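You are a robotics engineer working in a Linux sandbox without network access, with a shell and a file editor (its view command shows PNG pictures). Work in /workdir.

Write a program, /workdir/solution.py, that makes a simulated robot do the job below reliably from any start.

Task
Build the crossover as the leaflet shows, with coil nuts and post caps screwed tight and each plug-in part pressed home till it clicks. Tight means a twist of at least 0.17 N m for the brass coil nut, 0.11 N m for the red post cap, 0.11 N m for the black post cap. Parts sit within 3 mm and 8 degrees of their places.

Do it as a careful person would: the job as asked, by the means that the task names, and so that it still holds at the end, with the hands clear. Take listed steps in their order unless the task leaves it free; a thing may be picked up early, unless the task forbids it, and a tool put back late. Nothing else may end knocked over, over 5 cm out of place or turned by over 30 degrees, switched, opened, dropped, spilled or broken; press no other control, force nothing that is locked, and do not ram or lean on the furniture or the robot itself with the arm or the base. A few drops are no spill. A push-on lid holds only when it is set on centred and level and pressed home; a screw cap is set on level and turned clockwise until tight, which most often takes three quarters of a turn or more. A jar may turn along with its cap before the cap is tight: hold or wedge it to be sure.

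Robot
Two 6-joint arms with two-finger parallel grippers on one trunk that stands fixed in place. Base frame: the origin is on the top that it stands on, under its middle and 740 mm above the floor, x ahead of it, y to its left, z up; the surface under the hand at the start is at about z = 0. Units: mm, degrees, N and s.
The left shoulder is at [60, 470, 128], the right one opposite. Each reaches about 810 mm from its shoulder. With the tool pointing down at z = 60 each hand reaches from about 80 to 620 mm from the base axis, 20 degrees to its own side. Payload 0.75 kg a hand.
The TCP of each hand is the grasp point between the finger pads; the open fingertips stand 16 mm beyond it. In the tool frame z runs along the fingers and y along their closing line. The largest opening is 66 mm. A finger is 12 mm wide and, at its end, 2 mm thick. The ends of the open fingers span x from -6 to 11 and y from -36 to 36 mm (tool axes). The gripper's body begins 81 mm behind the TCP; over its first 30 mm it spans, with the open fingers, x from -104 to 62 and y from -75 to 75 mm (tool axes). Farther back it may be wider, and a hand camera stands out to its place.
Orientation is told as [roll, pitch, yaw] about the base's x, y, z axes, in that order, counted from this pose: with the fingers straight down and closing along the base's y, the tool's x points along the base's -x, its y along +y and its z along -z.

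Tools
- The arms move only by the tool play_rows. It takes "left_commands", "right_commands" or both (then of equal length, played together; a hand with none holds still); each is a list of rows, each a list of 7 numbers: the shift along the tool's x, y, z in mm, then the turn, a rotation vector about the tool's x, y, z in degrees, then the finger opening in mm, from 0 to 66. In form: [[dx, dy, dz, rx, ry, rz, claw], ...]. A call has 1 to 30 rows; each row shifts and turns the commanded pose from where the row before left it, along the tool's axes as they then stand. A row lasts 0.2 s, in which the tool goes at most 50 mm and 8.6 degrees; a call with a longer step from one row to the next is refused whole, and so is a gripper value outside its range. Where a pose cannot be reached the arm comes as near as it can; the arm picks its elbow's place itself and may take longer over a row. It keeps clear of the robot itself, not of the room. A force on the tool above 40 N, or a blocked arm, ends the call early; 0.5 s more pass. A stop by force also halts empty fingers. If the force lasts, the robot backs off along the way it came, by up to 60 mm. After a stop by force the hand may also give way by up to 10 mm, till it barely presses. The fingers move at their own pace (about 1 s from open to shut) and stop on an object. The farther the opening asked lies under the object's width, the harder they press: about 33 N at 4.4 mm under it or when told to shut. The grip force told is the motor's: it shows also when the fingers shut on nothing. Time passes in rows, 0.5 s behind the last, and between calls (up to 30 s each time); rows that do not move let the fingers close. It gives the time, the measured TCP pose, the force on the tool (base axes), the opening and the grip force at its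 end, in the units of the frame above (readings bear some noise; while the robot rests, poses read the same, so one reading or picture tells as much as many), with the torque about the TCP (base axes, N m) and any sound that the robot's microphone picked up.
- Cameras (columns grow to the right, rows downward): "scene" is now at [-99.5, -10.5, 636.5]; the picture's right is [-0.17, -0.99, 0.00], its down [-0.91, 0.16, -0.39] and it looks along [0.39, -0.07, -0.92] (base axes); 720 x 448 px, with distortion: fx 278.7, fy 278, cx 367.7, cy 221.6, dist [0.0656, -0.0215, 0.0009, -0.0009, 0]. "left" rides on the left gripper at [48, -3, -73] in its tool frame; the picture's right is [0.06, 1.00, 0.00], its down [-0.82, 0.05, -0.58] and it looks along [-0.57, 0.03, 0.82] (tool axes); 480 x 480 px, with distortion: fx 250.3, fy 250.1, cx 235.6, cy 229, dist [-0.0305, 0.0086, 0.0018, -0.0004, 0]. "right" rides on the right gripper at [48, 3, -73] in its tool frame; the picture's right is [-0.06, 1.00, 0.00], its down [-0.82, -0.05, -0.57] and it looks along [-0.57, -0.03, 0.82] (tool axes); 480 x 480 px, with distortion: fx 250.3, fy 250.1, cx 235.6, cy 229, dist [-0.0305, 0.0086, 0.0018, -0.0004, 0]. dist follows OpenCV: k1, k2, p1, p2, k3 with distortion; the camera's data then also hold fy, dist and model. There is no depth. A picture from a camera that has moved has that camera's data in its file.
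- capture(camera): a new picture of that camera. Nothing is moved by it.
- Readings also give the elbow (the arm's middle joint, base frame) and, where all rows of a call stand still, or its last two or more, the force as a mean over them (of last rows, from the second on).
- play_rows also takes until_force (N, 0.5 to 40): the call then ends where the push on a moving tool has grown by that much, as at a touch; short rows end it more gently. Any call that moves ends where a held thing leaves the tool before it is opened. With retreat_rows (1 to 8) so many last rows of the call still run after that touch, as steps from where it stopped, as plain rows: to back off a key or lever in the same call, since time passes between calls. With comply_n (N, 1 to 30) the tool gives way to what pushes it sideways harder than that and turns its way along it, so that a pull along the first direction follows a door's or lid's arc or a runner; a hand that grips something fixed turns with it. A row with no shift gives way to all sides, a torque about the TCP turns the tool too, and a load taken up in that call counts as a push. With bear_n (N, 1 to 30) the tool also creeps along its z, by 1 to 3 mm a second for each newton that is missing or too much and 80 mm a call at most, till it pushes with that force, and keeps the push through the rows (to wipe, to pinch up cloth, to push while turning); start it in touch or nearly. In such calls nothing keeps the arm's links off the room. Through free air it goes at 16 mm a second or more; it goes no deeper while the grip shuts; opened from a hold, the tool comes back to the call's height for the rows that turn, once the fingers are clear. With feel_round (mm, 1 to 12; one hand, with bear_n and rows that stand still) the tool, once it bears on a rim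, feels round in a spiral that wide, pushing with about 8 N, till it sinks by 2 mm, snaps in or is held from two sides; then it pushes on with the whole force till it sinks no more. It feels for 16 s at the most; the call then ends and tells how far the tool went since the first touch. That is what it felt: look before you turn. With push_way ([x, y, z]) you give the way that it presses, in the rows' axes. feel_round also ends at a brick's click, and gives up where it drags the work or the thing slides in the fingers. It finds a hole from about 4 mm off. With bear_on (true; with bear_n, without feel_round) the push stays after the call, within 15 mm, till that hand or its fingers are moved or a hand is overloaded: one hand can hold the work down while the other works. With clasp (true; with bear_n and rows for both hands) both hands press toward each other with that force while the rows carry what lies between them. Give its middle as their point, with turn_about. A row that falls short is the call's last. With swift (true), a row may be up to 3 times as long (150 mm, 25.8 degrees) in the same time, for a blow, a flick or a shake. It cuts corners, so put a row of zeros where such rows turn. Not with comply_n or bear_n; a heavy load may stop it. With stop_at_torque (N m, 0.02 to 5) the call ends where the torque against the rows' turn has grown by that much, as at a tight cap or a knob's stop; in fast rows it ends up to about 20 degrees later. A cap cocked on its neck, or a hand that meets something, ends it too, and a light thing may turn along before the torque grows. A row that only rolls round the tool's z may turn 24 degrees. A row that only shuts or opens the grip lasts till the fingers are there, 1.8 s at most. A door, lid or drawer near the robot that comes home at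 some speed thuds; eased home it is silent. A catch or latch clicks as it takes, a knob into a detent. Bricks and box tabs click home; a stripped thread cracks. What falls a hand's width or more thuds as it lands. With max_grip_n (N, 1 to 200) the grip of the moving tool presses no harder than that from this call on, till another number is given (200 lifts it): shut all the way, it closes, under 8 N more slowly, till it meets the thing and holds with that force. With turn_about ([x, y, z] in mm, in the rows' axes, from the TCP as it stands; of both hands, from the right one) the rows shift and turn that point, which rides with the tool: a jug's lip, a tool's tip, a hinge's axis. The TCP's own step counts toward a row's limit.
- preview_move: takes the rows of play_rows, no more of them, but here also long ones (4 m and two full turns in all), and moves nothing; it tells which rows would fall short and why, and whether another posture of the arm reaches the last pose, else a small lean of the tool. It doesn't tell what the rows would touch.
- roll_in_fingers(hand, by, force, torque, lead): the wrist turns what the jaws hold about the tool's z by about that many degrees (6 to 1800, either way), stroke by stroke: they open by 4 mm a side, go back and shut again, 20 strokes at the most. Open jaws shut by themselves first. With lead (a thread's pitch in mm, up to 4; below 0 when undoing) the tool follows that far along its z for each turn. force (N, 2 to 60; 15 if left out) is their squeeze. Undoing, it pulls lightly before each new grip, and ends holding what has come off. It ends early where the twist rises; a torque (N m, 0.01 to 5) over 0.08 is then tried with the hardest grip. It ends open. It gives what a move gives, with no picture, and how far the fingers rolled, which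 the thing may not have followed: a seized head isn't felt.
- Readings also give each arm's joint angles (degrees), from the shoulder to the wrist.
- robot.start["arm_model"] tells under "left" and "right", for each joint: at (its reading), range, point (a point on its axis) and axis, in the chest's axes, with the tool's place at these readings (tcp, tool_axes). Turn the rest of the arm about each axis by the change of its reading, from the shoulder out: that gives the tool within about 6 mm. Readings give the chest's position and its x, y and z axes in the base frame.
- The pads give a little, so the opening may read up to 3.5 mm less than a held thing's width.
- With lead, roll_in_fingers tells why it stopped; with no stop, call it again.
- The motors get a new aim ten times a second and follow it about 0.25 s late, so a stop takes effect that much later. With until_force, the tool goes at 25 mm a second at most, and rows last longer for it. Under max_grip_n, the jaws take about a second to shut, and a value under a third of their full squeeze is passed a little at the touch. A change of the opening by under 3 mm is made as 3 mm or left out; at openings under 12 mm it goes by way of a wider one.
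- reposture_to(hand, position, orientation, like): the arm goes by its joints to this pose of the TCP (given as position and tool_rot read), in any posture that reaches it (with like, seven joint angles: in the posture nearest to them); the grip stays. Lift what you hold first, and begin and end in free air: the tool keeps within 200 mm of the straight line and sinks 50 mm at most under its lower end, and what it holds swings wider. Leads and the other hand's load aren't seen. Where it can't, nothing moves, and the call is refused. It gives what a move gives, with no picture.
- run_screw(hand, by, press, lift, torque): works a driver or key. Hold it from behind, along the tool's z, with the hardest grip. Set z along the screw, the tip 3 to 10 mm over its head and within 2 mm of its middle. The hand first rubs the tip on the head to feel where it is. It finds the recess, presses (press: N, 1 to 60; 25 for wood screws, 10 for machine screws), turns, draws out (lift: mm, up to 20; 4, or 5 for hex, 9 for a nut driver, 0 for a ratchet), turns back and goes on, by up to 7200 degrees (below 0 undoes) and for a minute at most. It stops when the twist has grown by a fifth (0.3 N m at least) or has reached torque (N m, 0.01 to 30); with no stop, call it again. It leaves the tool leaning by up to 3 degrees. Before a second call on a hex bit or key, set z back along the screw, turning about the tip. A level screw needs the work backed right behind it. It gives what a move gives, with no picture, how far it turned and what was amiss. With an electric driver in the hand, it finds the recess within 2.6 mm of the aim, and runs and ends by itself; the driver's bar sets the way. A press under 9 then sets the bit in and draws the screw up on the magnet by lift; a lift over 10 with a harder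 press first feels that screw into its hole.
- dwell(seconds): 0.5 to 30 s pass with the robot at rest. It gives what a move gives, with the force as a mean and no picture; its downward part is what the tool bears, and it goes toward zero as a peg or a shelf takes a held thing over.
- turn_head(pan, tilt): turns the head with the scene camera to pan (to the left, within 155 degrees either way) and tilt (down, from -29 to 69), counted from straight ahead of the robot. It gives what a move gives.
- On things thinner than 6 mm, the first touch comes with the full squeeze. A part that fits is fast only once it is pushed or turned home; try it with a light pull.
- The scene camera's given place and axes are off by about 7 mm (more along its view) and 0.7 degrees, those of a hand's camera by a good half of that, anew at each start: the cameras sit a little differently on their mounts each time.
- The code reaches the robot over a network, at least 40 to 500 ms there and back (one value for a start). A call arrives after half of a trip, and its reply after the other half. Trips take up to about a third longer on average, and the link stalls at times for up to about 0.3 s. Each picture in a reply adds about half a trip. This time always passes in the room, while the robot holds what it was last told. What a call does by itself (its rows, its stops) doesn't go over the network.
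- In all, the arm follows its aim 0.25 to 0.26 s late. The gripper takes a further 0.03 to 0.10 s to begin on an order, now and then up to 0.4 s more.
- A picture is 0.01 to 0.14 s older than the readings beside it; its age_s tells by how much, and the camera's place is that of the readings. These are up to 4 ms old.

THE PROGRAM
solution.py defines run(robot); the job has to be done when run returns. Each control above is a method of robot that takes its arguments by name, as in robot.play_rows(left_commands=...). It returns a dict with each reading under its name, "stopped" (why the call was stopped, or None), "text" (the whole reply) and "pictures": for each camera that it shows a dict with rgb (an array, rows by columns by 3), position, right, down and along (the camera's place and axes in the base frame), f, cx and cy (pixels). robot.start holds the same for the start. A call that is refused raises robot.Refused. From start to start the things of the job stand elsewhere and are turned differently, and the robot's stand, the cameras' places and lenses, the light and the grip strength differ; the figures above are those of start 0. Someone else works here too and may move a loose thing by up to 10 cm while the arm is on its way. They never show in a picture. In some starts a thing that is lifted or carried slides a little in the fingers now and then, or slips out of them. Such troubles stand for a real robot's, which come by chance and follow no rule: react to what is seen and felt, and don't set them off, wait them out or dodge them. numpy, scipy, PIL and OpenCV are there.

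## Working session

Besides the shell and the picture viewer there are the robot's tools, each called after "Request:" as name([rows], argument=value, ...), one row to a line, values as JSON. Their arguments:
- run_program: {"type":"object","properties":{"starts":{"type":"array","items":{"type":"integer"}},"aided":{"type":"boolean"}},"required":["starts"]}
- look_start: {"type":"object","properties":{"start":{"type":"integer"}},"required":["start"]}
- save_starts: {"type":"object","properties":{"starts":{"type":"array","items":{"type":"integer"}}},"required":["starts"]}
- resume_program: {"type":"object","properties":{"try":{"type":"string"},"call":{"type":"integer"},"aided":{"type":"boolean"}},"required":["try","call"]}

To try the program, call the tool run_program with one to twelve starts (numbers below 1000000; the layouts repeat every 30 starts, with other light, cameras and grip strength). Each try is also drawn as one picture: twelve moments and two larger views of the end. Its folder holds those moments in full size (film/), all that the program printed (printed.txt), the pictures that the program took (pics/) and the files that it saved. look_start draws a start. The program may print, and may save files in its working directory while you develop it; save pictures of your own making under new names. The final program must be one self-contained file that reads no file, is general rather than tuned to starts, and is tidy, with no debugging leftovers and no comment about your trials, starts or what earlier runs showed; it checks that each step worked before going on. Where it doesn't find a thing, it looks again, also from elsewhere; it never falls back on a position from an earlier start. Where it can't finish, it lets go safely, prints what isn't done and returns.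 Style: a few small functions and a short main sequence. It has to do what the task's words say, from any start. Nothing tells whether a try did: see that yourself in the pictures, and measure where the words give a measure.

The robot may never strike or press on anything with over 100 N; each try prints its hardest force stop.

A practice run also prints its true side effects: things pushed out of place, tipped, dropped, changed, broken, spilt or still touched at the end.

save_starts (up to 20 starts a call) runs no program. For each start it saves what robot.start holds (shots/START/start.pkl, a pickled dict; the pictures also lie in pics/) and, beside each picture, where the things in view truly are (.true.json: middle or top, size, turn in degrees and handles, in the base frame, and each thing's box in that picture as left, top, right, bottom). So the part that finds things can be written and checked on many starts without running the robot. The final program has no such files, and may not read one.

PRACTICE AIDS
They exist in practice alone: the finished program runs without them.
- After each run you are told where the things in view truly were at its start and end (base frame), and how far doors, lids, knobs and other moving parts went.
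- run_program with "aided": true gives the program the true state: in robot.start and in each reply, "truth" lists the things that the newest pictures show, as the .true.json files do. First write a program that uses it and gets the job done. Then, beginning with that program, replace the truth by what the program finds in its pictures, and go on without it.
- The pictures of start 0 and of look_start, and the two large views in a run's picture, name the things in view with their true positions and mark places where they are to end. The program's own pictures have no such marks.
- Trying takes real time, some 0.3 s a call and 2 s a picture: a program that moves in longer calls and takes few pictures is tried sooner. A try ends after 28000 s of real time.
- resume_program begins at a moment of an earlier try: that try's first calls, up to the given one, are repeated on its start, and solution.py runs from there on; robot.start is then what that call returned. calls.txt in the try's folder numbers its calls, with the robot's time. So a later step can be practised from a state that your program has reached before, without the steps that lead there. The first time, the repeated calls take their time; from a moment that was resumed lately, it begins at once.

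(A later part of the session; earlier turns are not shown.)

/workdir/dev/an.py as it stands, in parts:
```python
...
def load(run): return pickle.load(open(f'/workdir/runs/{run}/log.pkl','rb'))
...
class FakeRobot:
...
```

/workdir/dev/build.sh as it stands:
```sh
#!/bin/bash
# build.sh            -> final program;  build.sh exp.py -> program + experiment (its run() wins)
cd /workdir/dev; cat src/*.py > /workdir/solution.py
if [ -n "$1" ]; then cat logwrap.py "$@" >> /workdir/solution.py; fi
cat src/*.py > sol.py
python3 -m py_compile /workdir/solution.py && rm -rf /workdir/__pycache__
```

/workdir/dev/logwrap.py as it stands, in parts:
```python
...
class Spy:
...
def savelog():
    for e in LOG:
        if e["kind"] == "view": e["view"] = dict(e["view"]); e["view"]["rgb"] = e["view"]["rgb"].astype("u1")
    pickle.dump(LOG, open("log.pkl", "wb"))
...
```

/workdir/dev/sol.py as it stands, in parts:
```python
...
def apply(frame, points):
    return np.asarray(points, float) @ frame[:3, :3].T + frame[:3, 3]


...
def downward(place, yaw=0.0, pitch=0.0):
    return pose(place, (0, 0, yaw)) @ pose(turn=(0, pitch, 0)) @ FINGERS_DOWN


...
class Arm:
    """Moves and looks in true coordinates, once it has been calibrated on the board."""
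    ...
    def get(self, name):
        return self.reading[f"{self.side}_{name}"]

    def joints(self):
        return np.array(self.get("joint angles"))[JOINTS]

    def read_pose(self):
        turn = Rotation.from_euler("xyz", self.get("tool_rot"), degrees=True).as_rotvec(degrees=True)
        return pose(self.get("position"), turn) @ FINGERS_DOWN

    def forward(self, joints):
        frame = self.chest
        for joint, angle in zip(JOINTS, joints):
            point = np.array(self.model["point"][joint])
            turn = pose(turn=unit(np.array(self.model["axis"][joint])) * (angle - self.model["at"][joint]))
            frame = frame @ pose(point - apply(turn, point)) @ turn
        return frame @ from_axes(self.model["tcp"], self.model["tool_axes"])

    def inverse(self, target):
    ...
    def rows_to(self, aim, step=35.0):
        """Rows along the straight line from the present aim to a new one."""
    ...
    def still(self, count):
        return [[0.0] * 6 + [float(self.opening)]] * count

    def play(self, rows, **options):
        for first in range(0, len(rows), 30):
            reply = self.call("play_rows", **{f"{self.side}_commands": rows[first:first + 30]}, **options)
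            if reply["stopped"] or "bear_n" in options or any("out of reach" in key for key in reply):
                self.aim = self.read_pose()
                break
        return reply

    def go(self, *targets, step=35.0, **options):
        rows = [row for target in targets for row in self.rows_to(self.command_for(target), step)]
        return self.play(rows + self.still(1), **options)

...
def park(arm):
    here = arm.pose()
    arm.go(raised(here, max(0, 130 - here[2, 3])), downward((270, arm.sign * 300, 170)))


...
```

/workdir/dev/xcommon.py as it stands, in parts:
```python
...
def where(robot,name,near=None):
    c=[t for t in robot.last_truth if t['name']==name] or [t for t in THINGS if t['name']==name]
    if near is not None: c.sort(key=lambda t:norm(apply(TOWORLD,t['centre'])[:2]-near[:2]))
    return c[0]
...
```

Request:
run_program(starts=[3])

```text
start 3: the program ran to its end; ended at 169 s after 92 calls; force stops 0; side effects: none; picture: runs/011_start3/film.png
truly, at the start (base frame, mm): large coil middle [324.0, 270.0, 18.0], turned -96.0 degrees; small coil middle [316.0, 183.0, 15.0], turned -96.0 degrees; brass coil nut middle [253.0, 275.0, 12.0], turned -96.0 degrees; brass coil nut middle [245.0, 196.0, 12.0], turned -96.0 degrees; blue plug-in capacitor middle [302.0, -316.0, 37.0], turned -87.0 degrees; red capacitor middle [178.0, -322.0, 32.0], turned -87.0 degrees; yellow capacitor middle [240.0, -319.0, 27.0], turned -87.0 degrees; white resistor middle [298.0, -236.0, 25.0], turned -87.0 degrees; green resistor middle [174.0, -242.0, 24.0], turned -87.0 degrees; orange fuse middle [236.0, -239.0, 27.0], turned -87.0 degrees; red post cap middle [185.0, 202.0, 15.0], turned -96.0 degrees; black post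 cap middle [193.0, 281.0, 15.0], turned -96.0 degrees; crossover board middle [240.0, -25.0, 29.0], turned -90.0 degrees; blue parts tray middle [261.0, 234.0, 7.0], turned -96.0 degrees; crossover leaflet middle [509.0, -77.0, 133.0], turned -91.0 degrees; grey parts tray middle [238.0, -279.0, 10.0], turned -87.0 degrees
truly, at the end (base frame, mm): large coil middle [324.0, 270.0, 18.0], turned -96.0 degrees; small coil middle [316.0, 183.0, 15.0], turned -96.0 degrees; brass coil nut middle [253.0, 275.0, 12.0], turned -96.0 degrees; brass coil nut middle [245.0, 196.0, 12.0], turned -96.0 degrees; blue plug-in capacitor middle [302.0, -316.0, 37.0], turned -87.0 degrees; red capacitor middle [178.0, -322.0, 32.0], turned -87.0 degrees; yellow capacitor middle [240.0, -319.0, 27.0], turned -87.0 degrees; white resistor middle [298.0, -236.0, 25.0], turned -87.0 degrees; green resistor middle [174.0, -242.0, 24.0], turned -87.0 degrees; orange fuse middle [236.0, -239.0, 27.0], turned -87.0 degrees; red post cap middle [185.0, 202.0, 15.0], turned -96.0 degrees; black post cap middle [193.0, 281.0, 15.0], turned -96.0 degrees; grey parts tray middle [238.0, -279.0, 10.0], turned -87.0 degrees; crossover board middle [240.0, -25.0, 29.0], turned -90.0 degrees; blue parts tray middle [261.0, 234.0, 7.0], turned -96.0 degrees; crossover leaflet middle [509.0, -77.0, 133.0], turned -91.0 degrees
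.37] [0.3, -0.3, 0.4]
(0, 1, 0) 128.1 [-0.48 -0.94  1.49] [ 0.22  0.   -0.29 -0.27  0.15  0.34] [0.8, -1.9, 0.4]
(0, 1, 0) 129.1 [-0.48 -0.74  1.29] [ 0.21 -0.03 -0.2  -0.27  0.09  0.33] [0.3, -1.8, 1.2]
(0, 1, 0) 130.2 [-0.48 -0.64  1.09] [ 0.23  0.02 -0.23 -0.32  0.17  0.35] [-0.1, -1.6, 1.6]
(0, 1, 0) 132.7 [-0.37 -0.84  0.49] [ 0.25  0.14 -0.31 -0.37  0.21  0.37] [1.1, -1.7, 2.0]
(0, 1, 0) 133.8 [-0.37 -0.74  0.29] [ 0.2   0.16 -0.3  -0.28  0.23  0.32] [0.9, -2.3, 1.9]
(0, 1, 0) 134.8 [-0.37 -0.54  0.19] [ 0.19  0.13 -0.23 -0.28  0.19  0.41] [1.0, -1.5, 1.5]
(1, 0, 0) 137.4 [-1.17 -0.64 -0.12] [ 0.28  0.07 -0.09 -0.28  0.11  0.5 ] [1.1, 0.3, 0.3]
(1, 0, 0) 138.4 [-1.17 -0.54 -0.12] [ 0.28  0.05 -0.06 -0.28  0.1   0.5 ] [0.1, -1.1, -0.6]
(1, 0, 0) 139.5 [-1.07 -0.54 -0.22] [ 0.27  0.06 -0.06 -0.28  0.09  0.49] [-0.2, -0.5, 1.4]
(1, 0, 0) 142.0 [-1.28 -0.14 -0.12] [ 0.27 -0.03  0.07 -0.28  0.06  0.39] [0.3, 0.6, 0.4]
(1, 0, 0) 143.1 [-1.18 -0.14 -0.02] [ 0.26 -0.02  0.04 -0.28  0.08  0.47] [0.8, 1.4, -0.7]
(1, 0, 0) 144.1 [-1.08 -0.14 -0.02] [ 0.24 -0.01  0.02 -0.28  0.09  0.46] [-0.7, 2.0, -0.2]
(1, 0, 0) 146.6 [-1.88 -0.25  0.18] [ 0.34 -0.07  0.08 -0.28  0.09  0.56] [-1.6, 0.6, -1.2]
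(1, 0, 0) 147.7 [-1.78 -0.25  0.28] [ 0.33 -0.07  0.05 -0.28  0.12  0.55] [-0.2, 1.7, -0.5]
(1, 0, 0) 148.8 [-1.78 -0.15  0.38] [ 0.32 -0.09  0.06 -0.28  0.12  0.54] [-1.1, 0.5, -0.6]
(0, 0, -2) 151.3 [-1.59 -0.16  2.48] [ 0.32 -0.2  -0.16 -0.32  0.33  0.54] [-0.2, -0.1, -0.4]
(0, 0, -2) 152.3 [-1.49 -0.16  2.38] [ 0.31 -0.19 -0.16 -0.32  0.32  0.53] [-0.2, 0.2, 0.3]
(0, 0, -2) 153.4 [-1.39 -0.16  2.38] [ 0.3  -0.18 -0.18 -0.32  0.32  0.52] [-0.5, -0.2, 1.2]
(0, 0, -2) 155.9 [-0.79 -1.06  3.98] [ 0.26 -0.21 -0.43 -0.26  0.3   0.47] [0.6, -1.5, 1.2]
(0, 0, -2) 157.0 [-0.69 -0.96  3.68] [ 0.24 -0.21 -0.37 -0.26  0.24  0.46] [1.4, -1.7, 0.8]
(0, 0, -2) 158.0 [-0.69 -0.86  3.48] [ 0.26 -0.17 -0.41 -0.31  0.32  0.48] [-0.5, -1.2, 0.1]
(0, 0, -2) 160.6 [-0.39 -0.76  3.58] [ 0.22 -0.16 -0.43 -0.31  0.34  0.44] [0.3, -1.9, 1.5]
(0, 0, -2) 161.6 [-0.49 -0.56  3.38] [ 0.22 -0.2  -0.33 -0.31  0.28  0.44] [0.0, -1.8, 0.2]
(0, 0, -2) 162.7 [-0.49 -0.46  3.08] [ 0.21 -0.22 -0.25 -0.31  0.21  0.43] [0.0, -1.4, 1.0]
(0, 0, -2) 165.2 [-0.09 -0.76  3.48] [ 0.17 -0.2  -0.36 -0.26  0.21  0.39] [0.6, -1.9, 1.6]
(0, 0, -2) 166.2 [-0.09 -0.66  3.28] [ 0.18 -0.15 -0.4  -0.31  0.29  0.4 ] [0.8, -1.8, 0.9]
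(0, 0, -2) 167.3 [-0.09 -0.56  2.98] [ 0.18 -0.16 -0.32 -0.31  0.22  0.4 ] [0.7, -1.5, 0.9]
```

```bash
cd /workdir; cat $(ls -d runs/* | tail -1)/printed.txt
```

```text
down 4.5 [ 1.1  -1.41  1.51] [ 0.04  0.24 -0.67 -0.18  0.34  0.27] [0.9, -2.6, 1.2]
down 5.6 [ 0.9  -0.71  0.41] [ 0.04  0.19 -0.38 -0.23  0.19  0.28] [1.3, -2.0, 1.6]
down 6.6 [ 0.8  -0.61  0.21] [ 0.06  0.24 -0.41 -0.27  0.26  0.31] [0.9, -1.9, 1.5]
down 8.2 [ 0.7  -0.51  0.01] [ 0.07  0.22 -0.34 -0.27  0.21  0.32] [1.6, -1.4, 0.1]
down 9.7 [ 0.4  -0.51  0.01] [ 0.1   0.19 -0.3  -0.27  0.19  0.35] [0.7, -1.7, 0.6]
down 12.3 [ 0.3  -0.41 -0.19] [ 0.07  0.2  -0.28 -0.18  0.21  0.3 ] [0.6, -2.5, 1.2]
down 16.8 [ 0.2  -0.21 -0.49] [ 0.13  0.19 -0.21 -0.32  0.19  0.38] [-0.1, -0.1, 0.3]
down 25.4 [ 0.2  -0.31 -0.79] [ 0.13  0.22 -0.2  -0.32  0.15  0.29] [0.7, -0.6, 1.1]
up 34.9 [ -0.1   0.4 -10.5] [ 0.11  1.01  0.44 -0.3  -0.25  0.34] [-0.5, 1.0, -1.7]
up 36.0 [  0.    0.3 -10. ] [ 0.11  1.03  0.31 -0.3  -0.14  0.34] [-0.7, 0.7, -1.3]
up 37.1 [-0.1  0.3 -9.5] [ 0.1   0.94  0.35 -0.25 -0.18  0.32] [-0.3, 0.6, -1.3]
up 38.6 [ 0.1  0.5 -8.9] [ 0.11  0.88  0.34 -0.34 -0.15  0.34] [0.3, -0.7, -0.6]
up 40.2 [ 0.2  0.4 -8.4] [ 0.08  0.83  0.32 -0.29 -0.17  0.31] [0.5, 0.4, -1.7]
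up 42.7 [ 0.4 -0.  -7.8] [ 0.1   0.81  0.23 -0.33 -0.2   0.33] [0.6, -0.4, -0.1]
up 47.3 [ 0.3 -0.1 -7. ] [ 0.1   0.74  0.19 -0.29 -0.18  0.32] [-0.3, -1.2, -1.1]
up 55.9 [ 0.5 -0.2 -5.5] [ 0.1   0.65  0.04 -0.33 -0.07  0.33] [0.1, -0.5, -1.2]
(20, 0, 0) 65.6 [-2.   0.9  2.5] [ 0.29 -0.75  0.7  -0.33 -0.38  0.52] [-2.5, 3.3, -1.5]
(20, 0, 0) 66.6 [-1.9  0.8  2.7] [ 0.29 -0.72  0.62 -0.33 -0.33  0.51] [-3.3, 4.4, -1.5]
(20, 0, 0) 67.7 [-1.7  0.7  2.8] [ 0.28 -0.67  0.53 -0.34 -0.28  0.6 ] [-1.8, 3.5, -1.2]
(20, 0, 0) 69.2 [-1.5  0.6  2.9] [ 0.26 -0.63  0.45 -0.34 -0.23  0.58] [-2.3, 1.8, -1.4]
(20, 0, 0) 70.8 [-1.5  0.4  3.2] [ 0.27 -0.6   0.34 -0.34 -0.16  0.59] [-0.9, 3.0, -0.3]
(20, 0, 0) 73.3 [-1.2  0.3  3.2] [ 0.23 -0.61  0.36 -0.29 -0.25  0.54] [-0.7, 2.2, -1.5]
(-20, 0, 0) 78.9 [  1.7  -0.5 -10.6] [-0.02  1.53 -0.35 -0.31  0.25  0.2 ] [2.6, -5.1, 0.4]
(-20, 0, 0) 79.9 [  1.6  -0.4 -10.5] [ 0.02  1.46 -0.27 -0.39  0.18  0.25] [3.1, -4.9, 1.1]
(-20, 0, 0) 81.0 [  1.5  -0.3 -10.4] [ 0.02  1.43 -0.24 -0.39  0.18  0.26] [2.5, -4.9, 1.0]
(-20, 0, 0) 82.5 [  1.3  -0.3 -10.2] [ 0.02  1.34 -0.14 -0.35  0.08  0.25] [1.4, -4.1, 0.9]
(-20, 0, 0) 84.1 [  1.   -0.4 -10.1] [ 0.06  1.33 -0.14 -0.35  0.1   0.29] [1.8, -3.5, 0.1]
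(-20, 0, 0) 86.7 [ 0.8 -0.3 -9.8] [ 0.08  1.28 -0.12 -0.35  0.13  0.21] [1.9, -3.1, 0.0]
(0, 20, 0) 92.2 [-0.8  -1.61 -9.5 ] [ 0.33  1.29 -0.11 -0.32  0.02  0.57] [2.8, -3.6, 0.8]
(0, 20, 0) 93.2 [-0.8  -1.41 -9.4 ] [ 0.32  1.25 -0.07 -0.32  0.02  0.56] [1.7, -4.4, 0.3]
(0, 20, 0) 94.3 [-0.8  -1.21 -9.4 ] [ 0.31  1.21 -0.02 -0.32  0.    0.54] [2.0, -3.9, 0.5]
(0, 20, 0) 95.9 [-0.6  -1.11 -9.1 ] [ 0.28  1.21 -0.07 -0.32  0.06  0.51] [2.0, -3.9, 0.4]
(0, 20, 0) 97.4 [-0.6  -1.01 -9.  ] [ 0.27  1.19 -0.06 -0.32  0.06  0.51] [2.2, -3.1, 0.5]
(0, 20, 0) 100.0 [-0.6  -0.81 -8.6 ] [ 0.24  1.08  0.03 -0.27 -0.    0.47] [1.1, -3.1, -0.3]
(0, -20, 0) 105.5 [-0.5   2.39  3.3 ] [ 0.06 -0.86  0.69 -0.35 -0.25  0.19] [-2.5, 4.4, -1.3]
(0, -20, 0) 106.6 [-0.5   2.19  3.4 ] [ 0.08 -0.82  0.62 -0.35 -0.21  0.2 ] [-2.1, 4.1, -1.1]
(0, -20, 0) 107.6 [-0.5   1.99  3.5 ] [ 0.07 -0.85  0.65 -0.3  -0.3   0.19] [-2.6, 4.1, -1.4]
(0, -20, 0) 109.2 [-0.6   1.79  3.7 ] [ 0.09 -0.83  0.57 -0.3  -0.25  0.21] [-0.7, 3.6, -1.1]
(0, -20, 0) 110.7 [-0.6   1.59  3.8 ] [ 0.1  -0.79  0.5  -0.3  -0.21  0.22] [-1.2, 3.3, -0.9]
(0, -20, 0) 113.3 [-0.7   1.29  3.8 ] [ 0.13 -0.74  0.43 -0.3  -0.18  0.15] [-0.8, 3.0, -0.8]
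(0, 1, 0) 118.8 [-0.59 -0.02  3.71] [ 0.2  -0.48  0.04 -0.3  -0.05  0.22] [-0.9, 0.8, 0.2]
(0, 1, 0) 119.9 [-0.59 -0.02  3.61] [ 0.2  -0.48  0.06 -0.3  -0.07  0.22] [-0.4, 0.3, -0.1]
(0, 1, 0) 120.9 [-0.59 -0.02  3.61] [ 0.22 -0.42 -0.04 -0.35  0.05  0.24] [0.1, 1.5, -0.2]
(0, 1, 0) 123.5 [-0.68 -0.83  2.7 ] [ 0.26 -0.16 -0.27 -0.31  0.16  0.28] [1.2, -0.9, 1.8]
(0, 1, 0) 124.5 [-0.68 -0.73  2.5 ] [ 0.25 -0.18 -0.21 -0.31  0.11  0.27] [0.4, -0.2, 1.0]
(0, 1, 0) 125.6 [-0.68 -0.63  2.4 ] [ 0.25 -0.19 -0.16 -0.31  0.08  0.37] [0.3, -0.3, 0.4]
(0, 1, 0) 128.1 [-0.48 -0.94  1.49] [ 0.22  0.   -0.29 -0.27  0.15  0.34] [0.8, -1.9, 0.4]
(0, 1, 0) 129.1 [-0.48 -0.74  1.29] [ 0.21 -0.03 -0.2  -0.27  0.09  0.33] [0.3, -1.8, 1.2]
(0, 1, 0) 130.2 [-0.48 -0.64  1.09] [ 0.23  0.02 -0.23 -0.32  0.17  0.35] [-0.1, -1.6, 1.6]
(0, 1, 0) 132.7 [-0.37 -0.84  0.49] [ 0.25  0.14 -0.31 -0.37  0.21  0.37] [1.1, -1.7, 2.0]
(0, 1, 0) 133.8 [-0.37 -0.74  0.29] [ 0.2   0.16 -0.3  -0.28  0.23  0.32] [0.9, -2.3, 1.9]
(0, 1, 0) 134.8 [-0.37 -0.54  0.19] [ 0.19  0.13 -0.23 -0.28  0.19  0.41] [1.0, -1.5, 1.5]
(1, 0, 0) 137.4 [-1.17 -0.64 -0.12] [ 0.28  0.07 -0.09 -0.28  0.11  0.5 ] [1.1, 0.3, 0.3]
(1, 0, 0) 138.4 [-1.17 -0.54 -0.12] [ 0.28  0.05 -0.06 -0.28  0.1   0.5 ] [0.1, -1.1, -0.6]
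(1, 0, 0) 139.5 [-1.07 -0.54 -0.22] [ 0.27  0.06 -0.06 -0.28  0.09  0.49] [-0.2, -0.5, 1.4]
(1, 0, 0) 142.0 [-1.28 -0.14 -0.12] [ 0.27 -0.03  0.07 -0.28  0.06  0.39] [0.3, 0.6, 0.4]
(1, 0, 0) 143.1 [-1.18 -0.14 -0.02] [ 0.26 -0.02  0.04 -0.28  0.08  0.47] [0.8, 1.4, -0.7]
(1, 0, 0) 144.1 [-1.08 -0.14 -0.02] [ 0.24 -0.01  0.02 -0.28  0.09  0.46] [-0.7, 2.0, -0.2]
(1, 0, 0) 146.6 [-1.88 -0.25  0.18] [ 0.34 -0.07  0.08 -0.28  0.09  0.56] [-1.6, 0.6, -1.2]
(1, 0, 0) 147.7 [-1.78 -0.25  0.28] [ 0.33 -0.07  0.05 -0.28  0.12  0.55] [-0.2, 1.7, -0.5]
(1, 0, 0) 148.8 [-1.78 -0.15  0.38] [ 0.32 -0.09  0.06 -0.28  0.12  0.54] [-1.1, 0.5, -0.6]
(0, 0, -2) 151.3 [-1.59 -0.16  2.48] [ 0.32 -0.2  -0.16 -0.32  0.33  0.54] [-0.2, -0.1, -0.4]
(0, 0, -2) 152.3 [-1.49 -0.16  2.38] [ 0.31 -0.19 -0.16 -0.32  0.32  0.53] [-0.2, 0.2, 0.3]
(0, 0, -2) 153.4 [-1.39 -0.16  2.38] [ 0.3  -0.18 -0.18 -0.32  0.32  0.52] [-0.5, -0.2, 1.2]
(0, 0, -2) 155.9 [-0.79 -1.06  3.98] [ 0.26 -0.21 -0.43 -0.26  0.3   0.47] [0.6, -1.5, 1.2]
(0, 0, -2) 157.0 [-0.69 -0.96  3.68] [ 0.24 -0.21 -0.37 -0.26  0.24  0.46] [1.4, -1.7, 0.8]
(0, 0, -2) 158.0 [-0.69 -0.86  3.48] [ 0.26 -0.17 -0.41 -0.31  0.32  0.48] [-0.5, -1.2, 0.1]
(0, 0, -2) 160.6 [-0.39 -0.76  3.58] [ 0.22 -0.16 -0.43 -0.31  0.34  0.44] [0.3, -1.9, 1.5]
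(0, 0, -2) 161.6 [-0.49 -0.56  3.38] [ 0.22 -0.2  -0.33 -0.31  0.28  0.44] [0.0, -1.8, 0.2]
(0, 0, -2) 162.7 [-0.49 -0.46  3.08] [ 0.21 -0.22 -0.25 -0.31  0.21  0.43] [0.0, -1.4, 1.0]
(0, 0, -2) 165.2 [-0.09 -0.76  3.48] [ 0.17 -0.2  -0.36 -0.26  0.21  0.39] [0.6, -1.9, 1.6]
(0, 0, -2) 166.2 [-0.09 -0.66  3.28] [ 0.18 -0.15 -0.4  -0.31  0.29  0.4 ] [0.8, -1.8, 0.9]
(0, 0, -2) 167.3 [-0.09 -0.56  2.98] [ 0.18 -0.16 -0.32 -0.31  0.22  0.4 ] [0.7, -1.5, 0.9]
```

```bash
cd /workdir/dev
cat > e6.py <<'E'
def run(robot):
  robot=Spy(robot)
  try:
    L,R=Arm(robot,'left'),Arm(robot,'right')
    rng=np.random.default_rng(1)
    for a,b in((L,R),(R,L)):
        park(b)
        for c in [(220,280,110),(380,250,110),(200,70,110),(330,90,110),(270,-20,120)]:
            a.go(downward((c[0],a.sign*c[1],c[2]))); q0=a.inverse(a.aim)
            for k in range(7):
                q=q0+rng.choice([-1,1],6)*[1.5,2,2,2,2,3]
                a.play(a.rows_to(a.forward(q),12)+a.still(1))
  finally: savelog()
E
./build.sh xcommon.py e6.py
```

```text
(no output)
```

Request:
run_program(starts=[0,5,7], aided=true)

```text
start 0: the program ran to its end; ended at 136 s after 82 calls; force stops 0; side effects: none; picture: runs/012_start0/film.png
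truly, at the start (base frame, mm): large coil middle [359.0, 322.0, 18.0], turned -93.0 degrees; small coil middle [355.0, 234.0, 15.0], turned -93.0 degrees; brass coil nut middle [287.0, 323.0, 12.0], turned -93.0 degrees; brass coil nut middle [283.0, 243.0, 12.0], turned -93.0 degrees; blue plug-in capacitor middle [338.0, -288.0, 37.0], turned -86.0 degrees; red capacitor middle [215.0, -296.0, 32.0], turned -86.0 degrees; yellow capacitor middle [276.0, -292.0, 27.0], turned -86.0 degrees; white resistor middle [333.0, -208.0, 25.0], turned -86.0 degrees; green resistor middle [209.0, -216.0, 24.0], turned -86.0 degrees; orange fuse middle [271.0, -212.0, 27.0], turned -86.0 degrees; red post cap middle [223.0, 246.0, 15.0], turned -93.0 degrees; black post cap middle [227.0, 326.0, 15.0], turned -93.0 degrees; crossover board middle [290.0, 25.0, 29.0], turned -90.0 degrees; crossover leaflet middle [554.0, 11.0, 133.0], turned -89.0 degrees; grey parts tray middle [274.0, -252.0, 10.0], turned -86.0 degrees; blue parts tray middle [297.0, 283.0, 7.0], turned -93.0 degrees
truly, at the end (base frame, mm): large coil middle [359.0, 322.0, 18.0], turned -93.0 degrees; small coil middle [355.0, 234.0, 15.0], turned -93.0 degrees; brass coil nut middle [287.0, 323.0, 12.0], turned -93.0 degrees; brass coil nut middle [283.0, 243.0, 12.0], turned -93.0 degrees; blue plug-in capacitor middle [338.0, -288.0, 37.0], turned -86.0 degrees; red capacitor middle [215.0, -296.0, 32.0], turned -86.0 degrees; yellow capacitor middle [276.0, -292.0, 27.0], turned -86.0 degrees; white resistor middle [333.0, -208.0, 25.0], turned -86.0 degrees; green resistor middle [209.0, -216.0, 24.0], turned -86.0 degrees; orange fuse middle [271.0, -212.0, 27.0], turned -86.0 degrees; red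 post cap middle [223.0, 246.0, 15.0], turned -93.0 degrees; black post cap middle [227.0, 326.0, 15.0], turned -93.0 degrees; crossover board middle [290.0, 25.0, 29.0], turned -90.0 degrees; blue parts tray middle [297.0, 283.0, 7.0], turned -93.0 degrees; crossover leaflet middle [554.0, 11.0, 133.0], turned -89.0 degrees; red grille cloth middle [386.0, 507.0, 21.0], its own corners [[403.0, 596.0, 1.0], [467.0, 500.0, 1.0], [287.0, 453.0, 1.0], [317.0, 501.0, 37.0]], 23% lying open

start 5: the program ran to its end; ended at 121 s after 82 calls; force stops 0; side effects: none; picture: runs/012_start5/film.png
truly, at the start (base frame, mm): large coil middle [409.0, 330.0, 18.0], turned -92.0 degrees; small coil middle [406.0, 242.0, 15.0], turned -92.0 degrees; brass coil nut middle [337.0, 331.0, 12.0], turned -92.0 degrees; brass coil nut middle [334.0, 251.0, 12.0], turned -92.0 degrees; blue plug-in capacitor middle [396.0, -282.0, 37.0], turned -85.0 degrees; red capacitor middle [273.0, -292.0, 32.0], turned -85.0 degrees; yellow capacitor middle [334.0, -287.0, 27.0], turned -85.0 degrees; white resistor middle [390.0, -202.0, 25.0], turned -85.0 degrees; green resistor middle [266.0, -212.0, 24.0], turned -85.0 degrees; orange fuse middle [328.0, -207.0, 27.0], turned -85.0 degrees; red post cap middle [274.0, 253.0, 15.0], turned -92.0 degrees; black post cap middle [277.0, 333.0, 15.0], turned -92.0 degrees; grey parts tray middle [331.0, -247.0, 10.0], turned -85.0 degrees; blue parts tray middle [348.0, 290.0, 7.0], turned -92.0 degrees; crossover board middle [340.0, 25.0, 29.0], turned -90.0 degrees; crossover leaflet middle [595.0, 43.0, 133.0], turned -94.0 degrees
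truly, at the end (base frame, mm): large coil middle [409.0, 330.0, 18.0], turned -92.0 degrees; small coil middle [406.0, 242.0, 15.0], turned -92.0 degrees; brass coil nut middle [337.0, 331.0, 12.0], turned -92.0 degrees; brass coil nut middle [334.0, 251.0, 12.0], turned -92.0 degrees; blue plug-in capacitor middle [396.0, -282.0, 37.0], turned -85.0 degrees; orange fuse middle [328.0, -207.0, 27.0], turned -85.0 degrees; red post cap middle [274.0, 253.0, 15.0], turned -92.0 degrees; black post cap middle [277.0, 333.0, 15.0], turned -92.0 degrees; crossover board middle [340.0, 25.0, 29.0], turned -90.0 degrees; blue parts tray middle [348.0, 290.0, 7.0], turned -92.0 degrees; grey parts tray middle [331.0, -247.0, 10.0], turned -85.0 degrees; red grille cloth middle [436.0, 507.0, 21.0], its own corners [[453.0, 596.0, 1.0], [517.0, 500.0, 1.0], [337.0, 453.0, 1.0], [367.0, 501.0, 37.0]], 23% lying open; crossover leaflet middle [595.0, 43.0, 133.0], turned -94.0 degrees

start 7: the program ran to its end; ended at 143 s after 82 calls; force stops 0; side effects: none; picture: runs/012_start7/film.png
truly, at the start (base frame, mm): large coil middle [355.0, 323.0, 18.0], turned -91.0 degrees; small coil middle [353.0, 235.0, 15.0], turned -91.0 degrees; brass coil nut middle [283.0, 323.0, 12.0], turned -91.0 degrees; brass coil nut middle [281.0, 243.0, 12.0], turned -91.0 degrees; blue plug-in capacitor middle [347.0, -279.0, 37.0], turned -88.0 degrees; red capacitor middle [223.0, -283.0, 32.0], turned -88.0 degrees; yellow capacitor middle [285.0, -281.0, 27.0], turned -88.0 degrees; white resistor middle [344.0, -199.0, 25.0], turned -88.0 degrees; green resistor middle [220.0, -203.0, 24.0], turned -88.0 degrees; orange fuse middle [282.0, -201.0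, 27.0], turned -88.0 degrees; red post cap middle [221.0, 244.0, 15.0], turned -91.0 degrees; black post cap middle [223.0, 324.0, 15.0], turned -91.0 degrees; blue parts tray middle [294.0, 282.0, 7.0], turned -91.0 degrees; crossover leaflet middle [561.0, 50.0, 133.0], turned -89.0 degrees; crossover board middle [290.0, 25.0, 29.0], turned -90.0 degrees; grey parts tray middle [284.0, -241.0, 10.0], turned -88.0 degrees
truly, at the end (base frame, mm): large coil middle [355.0, 323.0, 18.0], turned -91.0 degrees; small coil middle [353.0, 235.0, 15.0], turned -91.0 degrees; brass coil nut middle [283.0, 323.0, 12.0], turned -91.0 degrees; brass coil nut middle [281.0, 243.0, 12.0], turned -91.0 degrees; blue plug-in capacitor middle [347.0, -279.0, 37.0], turned -88.0 degrees; red capacitor middle [223.0, -283.0, 32.0], turned -88.0 degrees; yellow capacitor middle [285.0, -281.0, 27.0], turned -88.0 degrees; white resistor middle [344.0, -199.0, 25.0], turned -88.0 degrees; green resistor middle [220.0, -203.0, 24.0], turned -88.0 degrees; orange fuse middle [282.0, -201.0, 27.0], turned -88.0 degrees; red post cap middle [221.0, 244.0, 15.0], turned -91.0 degrees; black post cap middle [223.0, 324.0, 15.0], turned -91.0 degrees; crossover board middle [290.0, 25.0, 29.0], turned -90.0 degrees; blue parts tray middle [294.0, 282.0, 7.0], turned -91.0 degrees; crossover leaflet middle [561.0, 50.0, 133.0], turned -89.0 degrees; red grille cloth middle [386.0, 507.0, 21.0], its own corners [[403.0, 596.0, 1.0], [467.0, 499.0, 1.0], [287.0, 453.0, 1.0], [318.0, 501.0, 37.0]], 23% lying open
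```

```bash
cd /workdir/dev; cat > j1.py <<'E'
from sol import *; from an import *
import matplotlib; matplotlib.use('Agg'); import matplotlib.pyplot as plt
np.set_printoptions(precision=2, suppress=True, linewidth=200)
fig,ax=plt.subplots(3,6,figsize=(18,10))
for r,n in enumerate((0,5,7)):
  for side in('left','right'):
    a=Arm(FakeRobot(n),side); prev=None; D=[]
    for e in load(f'012_start{n}'):
        if e.get('side')!=side or 'aim' not in e: continue
        a.reading=e['reply']; q=a.inverse(a.read_pose()); qc=a.inverse(e['aim'])
        if prev is not None and abs(q-prev).max()<9: D.append((q-prev,q-qc,norm((apply(a.read_pose(),(0,0,0))-a.shoulder)[:2]),q-a.joints()))
        prev=q
    d=np.array([x[0] for x in D]); l=np.array([x[1] for x in D]); R=np.array([x[2] for x in D])
    print(n,side,'model q - read q',np.array([x[3] for x in D]).mean(0),np.array([x[3] for x in D]).std(0))
    for j in range(6):
        m=abs(d[:,j])>1
        ax[r,j].scatter(R[m],l[m,j],c=np.where(d[m,j]>0,'r','b'),marker='o' if side=='left' else 'x'); ax[r,j].grid(True)
plt.tight_layout(); plt.savefig('/workdir/pics/a.png',dpi=80)
E
python3 j1.py
```

```text
Traceback (most recent call last):
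  File "/workdir/dev/j1.py", line 2, in <module>
    import matplotlib; matplotlib.use('Agg'); import matplotlib.pyplot as plt
    ^^^^^^^^^^^^^^^^^
ModuleNotFoundError: No module named 'matplotlib'
```

View /workdir/pics/a.png

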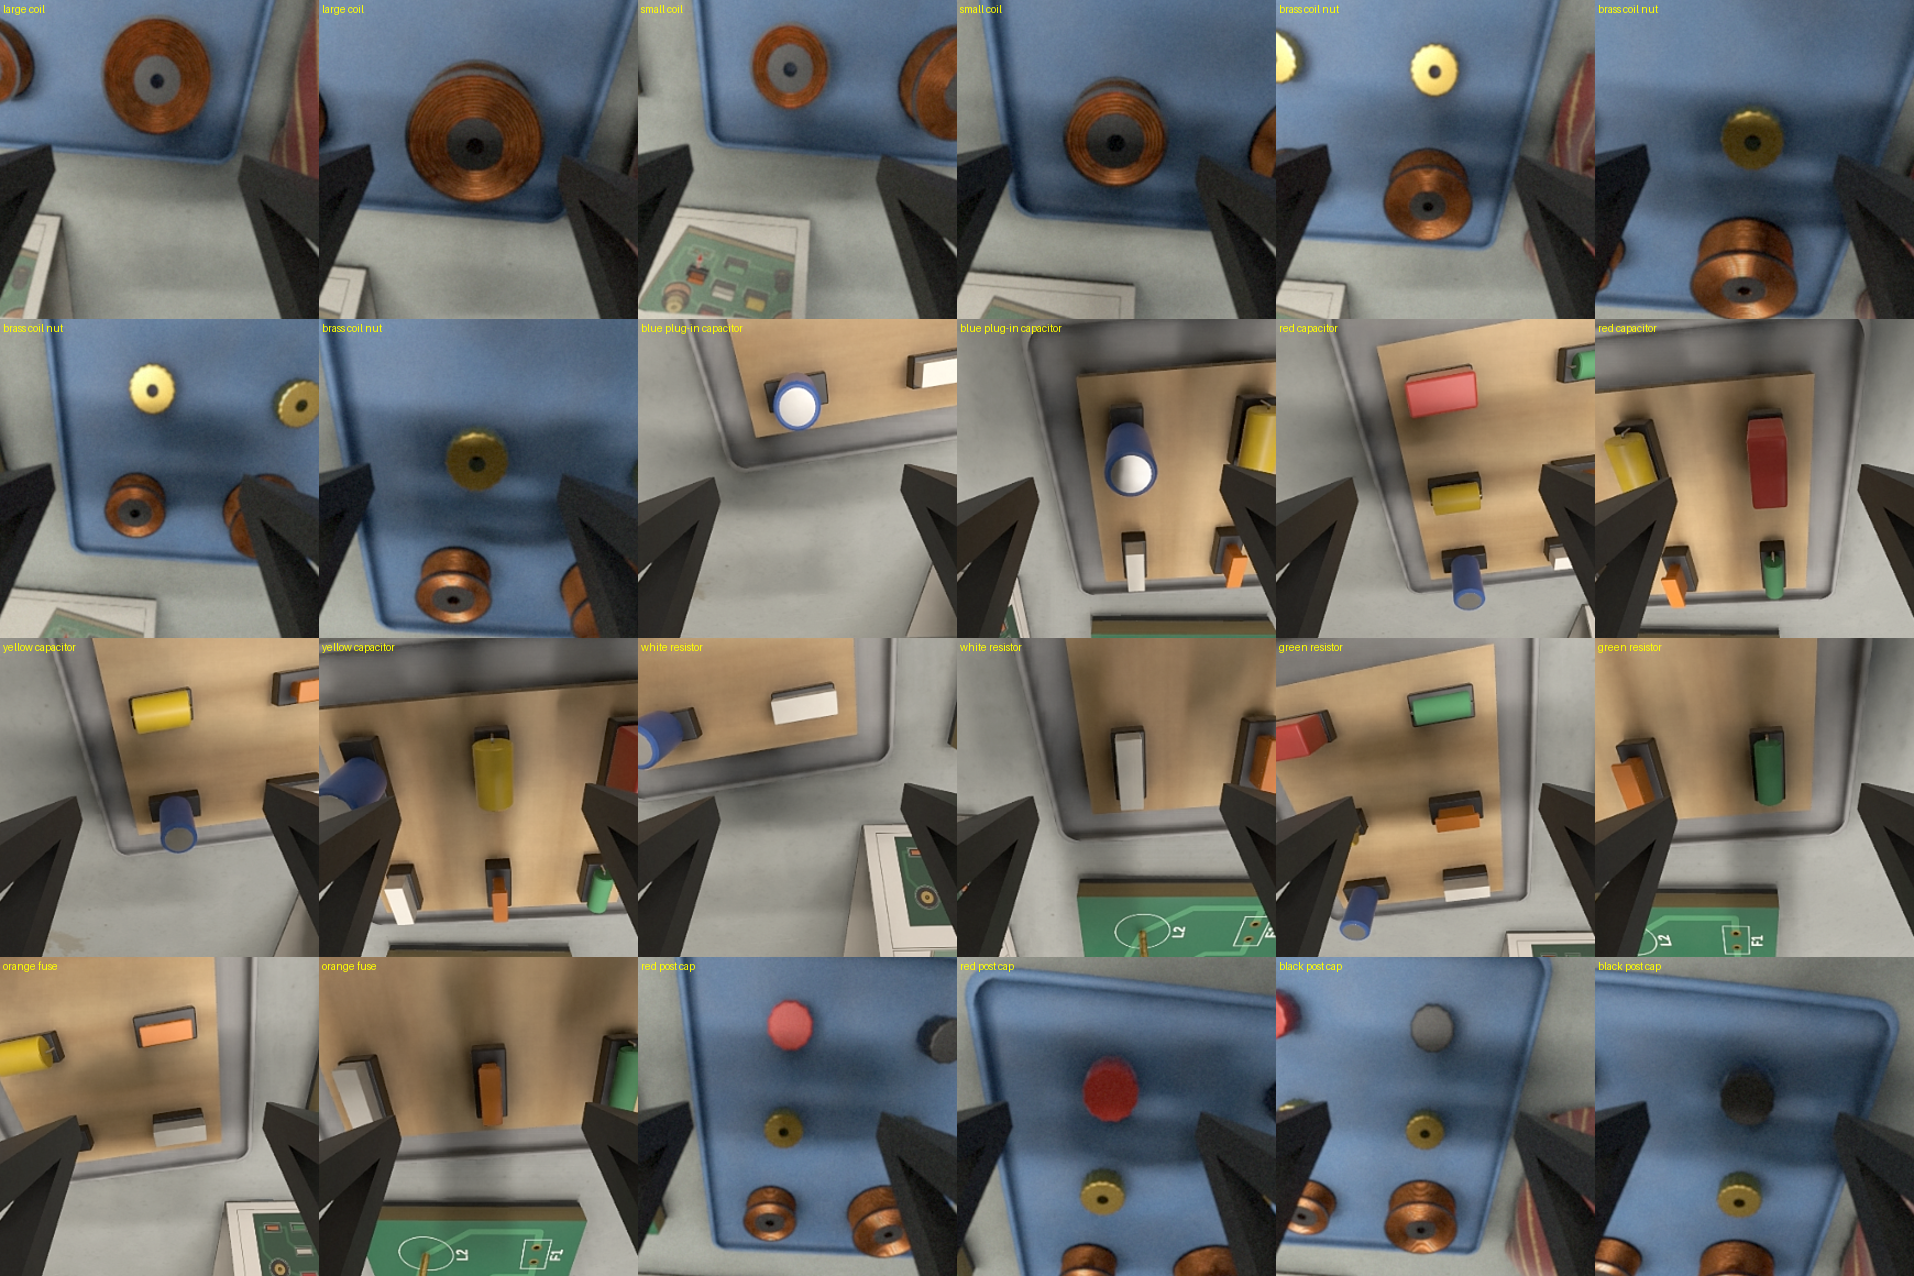

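```bash
cd /workdir/dev; cat > j1.py <<'E'
from sol import *; from an import *
np.set_printoptions(precision=2, suppress=True, linewidth=200)
for r,n in enumerate((0,5,7)):
  for side in('left','right'):
    a=Arm(FakeRobot(n),side); prev=None; D=[]
    for e in load(f'012_start{n}'):
        if e.get('side')!=side or 'aim' not in e: continue
        a.reading=e['reply']; q=a.inverse(a.read_pose()); qc=a.inverse(e['aim'])
        if prev is not None and abs(q-prev).max()<9: D.append((q-prev,q-qc,norm((apply(a.read_pose(),(0,0,0))-a.shoulder)[:2]),q-a.joints()))
        prev=q
    d=np.array([x[0] for x in D]); l=np.array([x[1] for x in D]); R=np.array([x[2] for x in D])
    print(n,side,'model q - read q',np.array([x[3] for x in D]).mean(0),np.array([x[3] for x in D]).std(0))
    for j in range(6):
        m=abs(d[:,j])>1; s=np.sign(d[m,j]); r_=(R[m]-400)/100
        A=np.c_[1+0*s,r_,-s,-s*r_]; x=np.linalg.lstsq(A,l[m,j],rcond=None)[0]
        print('   j',j,m.sum(),'centre,slope,half,slope',x,'res %.3f'%(A@x-l[m,j]).std())
E
python3 j1.py
```

```text
0 left model q - read q [-0.03  0.05 -0.06 -0.01  0.01 -0.04] [0.04 0.04 0.05 0.04 0.05 0.05]
   j 0 25 centre,slope,half,slope [0.06 0.   0.11 0.02] res 0.121
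   j 1 22 centre,slope,half,slope [0.23 0.41 0.97 0.18] res 0.145
   j 2 22 centre,slope,half,slope [ 0.14 -0.12  0.37 -0.02] res 0.169
   j 3 18 centre,slope,half,slope [-0.11 -0.1   0.1  -0.01] res 0.258
   j 4 18 centre,slope,half,slope [-0.08  0.14  0.25 -0.07] res 0.135
   j 5 18 centre,slope,half,slope [ 0.03  0.03  0.33 -0.  ] res 0.244
0 right model q - read q [-0.04  0.03  0.    0.01 -0.02 -0.02] [0.04 0.04 0.05 0.04 0.06 0.05]
   j 0 20 centre,slope,half,slope [ 0.05 -0.05  0.14 -0.02] res 0.137
   j 1 19 centre,slope,half,slope [0.07 0.32 1.   0.17] res 0.228
   j 2 21 centre,slope,half,slope [ 0.22 -0.11  0.39 -0.06] res 0.258
   j 3 17 centre,slope,half,slope [-0.02 -0.11  0.17  0.01] res 0.302
   j 4 23 centre,slope,half,slope [-0.06  0.16  0.29  0.01] res 0.137
   j 5 19 centre,slope,half,slope [ 0.01  0.04  0.27 -0.05] res 0.256
5 left model q - read q [-0.    0.04  0.   -0.   -0.03 -0.03] [0.03 0.05 0.06 0.04 0.05 0.06]
   j 0 25 centre,slope,half,slope [ 0.   -0.04  0.14  0.  ] res 0.121
   j 1 22 centre,slope,half,slope [0.31 0.46 1.21 0.07] res 0.153
   j 2 21 centre,slope,half,slope [-0.03 -0.16  0.53 -0.03] res 0.275
   j 3 18 centre,slope,half,slope [-0.09 -0.06  0.09 -0.02] res 0.288
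   j 4 18 centre,slope,half,slope [-0.04  0.01  0.18  0.03] res 0.191
   j 5 18 centre,slope,half,slope [-0.01  0.07  0.25 -0.03] res 0.181
5 right model q - read q [-0.01  0.    0.04  0.01 -0.03  0.03] [0.03 0.04 0.07 0.04 0.05 0.04]
   j 0 20 centre,slope,half,slope [ 0.1   0.01  0.18 -0.01] res 0.121
   j 1 19 centre,slope,half,slope [0.4  0.46 0.95 0.17] res 0.178
   j 2 20 centre,slope,half,slope [-0.09 -0.43  0.36 -0.16] res 0.424
   j 3 17 centre,slope,half,slope [-0.17 -0.2   0.2  -0.01] res 0.344
   j 4 23 centre,slope,half,slope [ 0.09  0.27  0.24 -0.05] res 0.316
   j 5 19 centre,slope,half,slope [ 0.2   0.02  0.21 -0.04] res 0.225
7 left model q - read q [-0.01 -0.01  0.01 -0.   -0.   -0.  ] [0.04 0.04 0.07 0.04 0.05 0.04]
   j 0 25 centre,slope,half,slope [ 0.06 -0.    0.07  0.03] res 0.107
   j 1 22 centre,slope,half,slope [0.28 0.45 0.99 0.15] res 0.135
   j 2 22 centre,slope,half,slope [ 0.03 -0.14  0.45 -0.01] res 0.222
   j 3 18 centre,slope,half,slope [-0.31 -0.1   0.19 -0.05] res 0.246
   j 4 18 centre,slope,half,slope [-0.02  0.04  0.26  0.09] res 0.161
   j 5 18 centre,slope,half,slope [ 0.12 -0.04  0.26 -0.05] res 0.222
7 right model q - read q [ 0.    0.02 -0.03 -0.    0.    0.01] [0.04 0.04 0.06 0.04 0.05 0.04]
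   j 0 20 centre,slope,half,slope [-0.02  0.05  0.14 -0.03] res 0.113
   j 1 19 centre,slope,half,slope [0.24 0.29 0.99 0.17] res 0.148
   j 2 21 centre,slope,half,slope [ 0.18 -0.03  0.46 -0.06] res 0.222
   j 3 17 centre,slope,half,slope [-0.06 -0.15  0.18  0.03] res 0.364
   j 4 23 centre,slope,half,slope [-0.14  0.08  0.29  0.04] res 0.190
   j 5 19 centre,slope,half,slope [-0.06  0.07  0.24 -0.03] res 0.179
```

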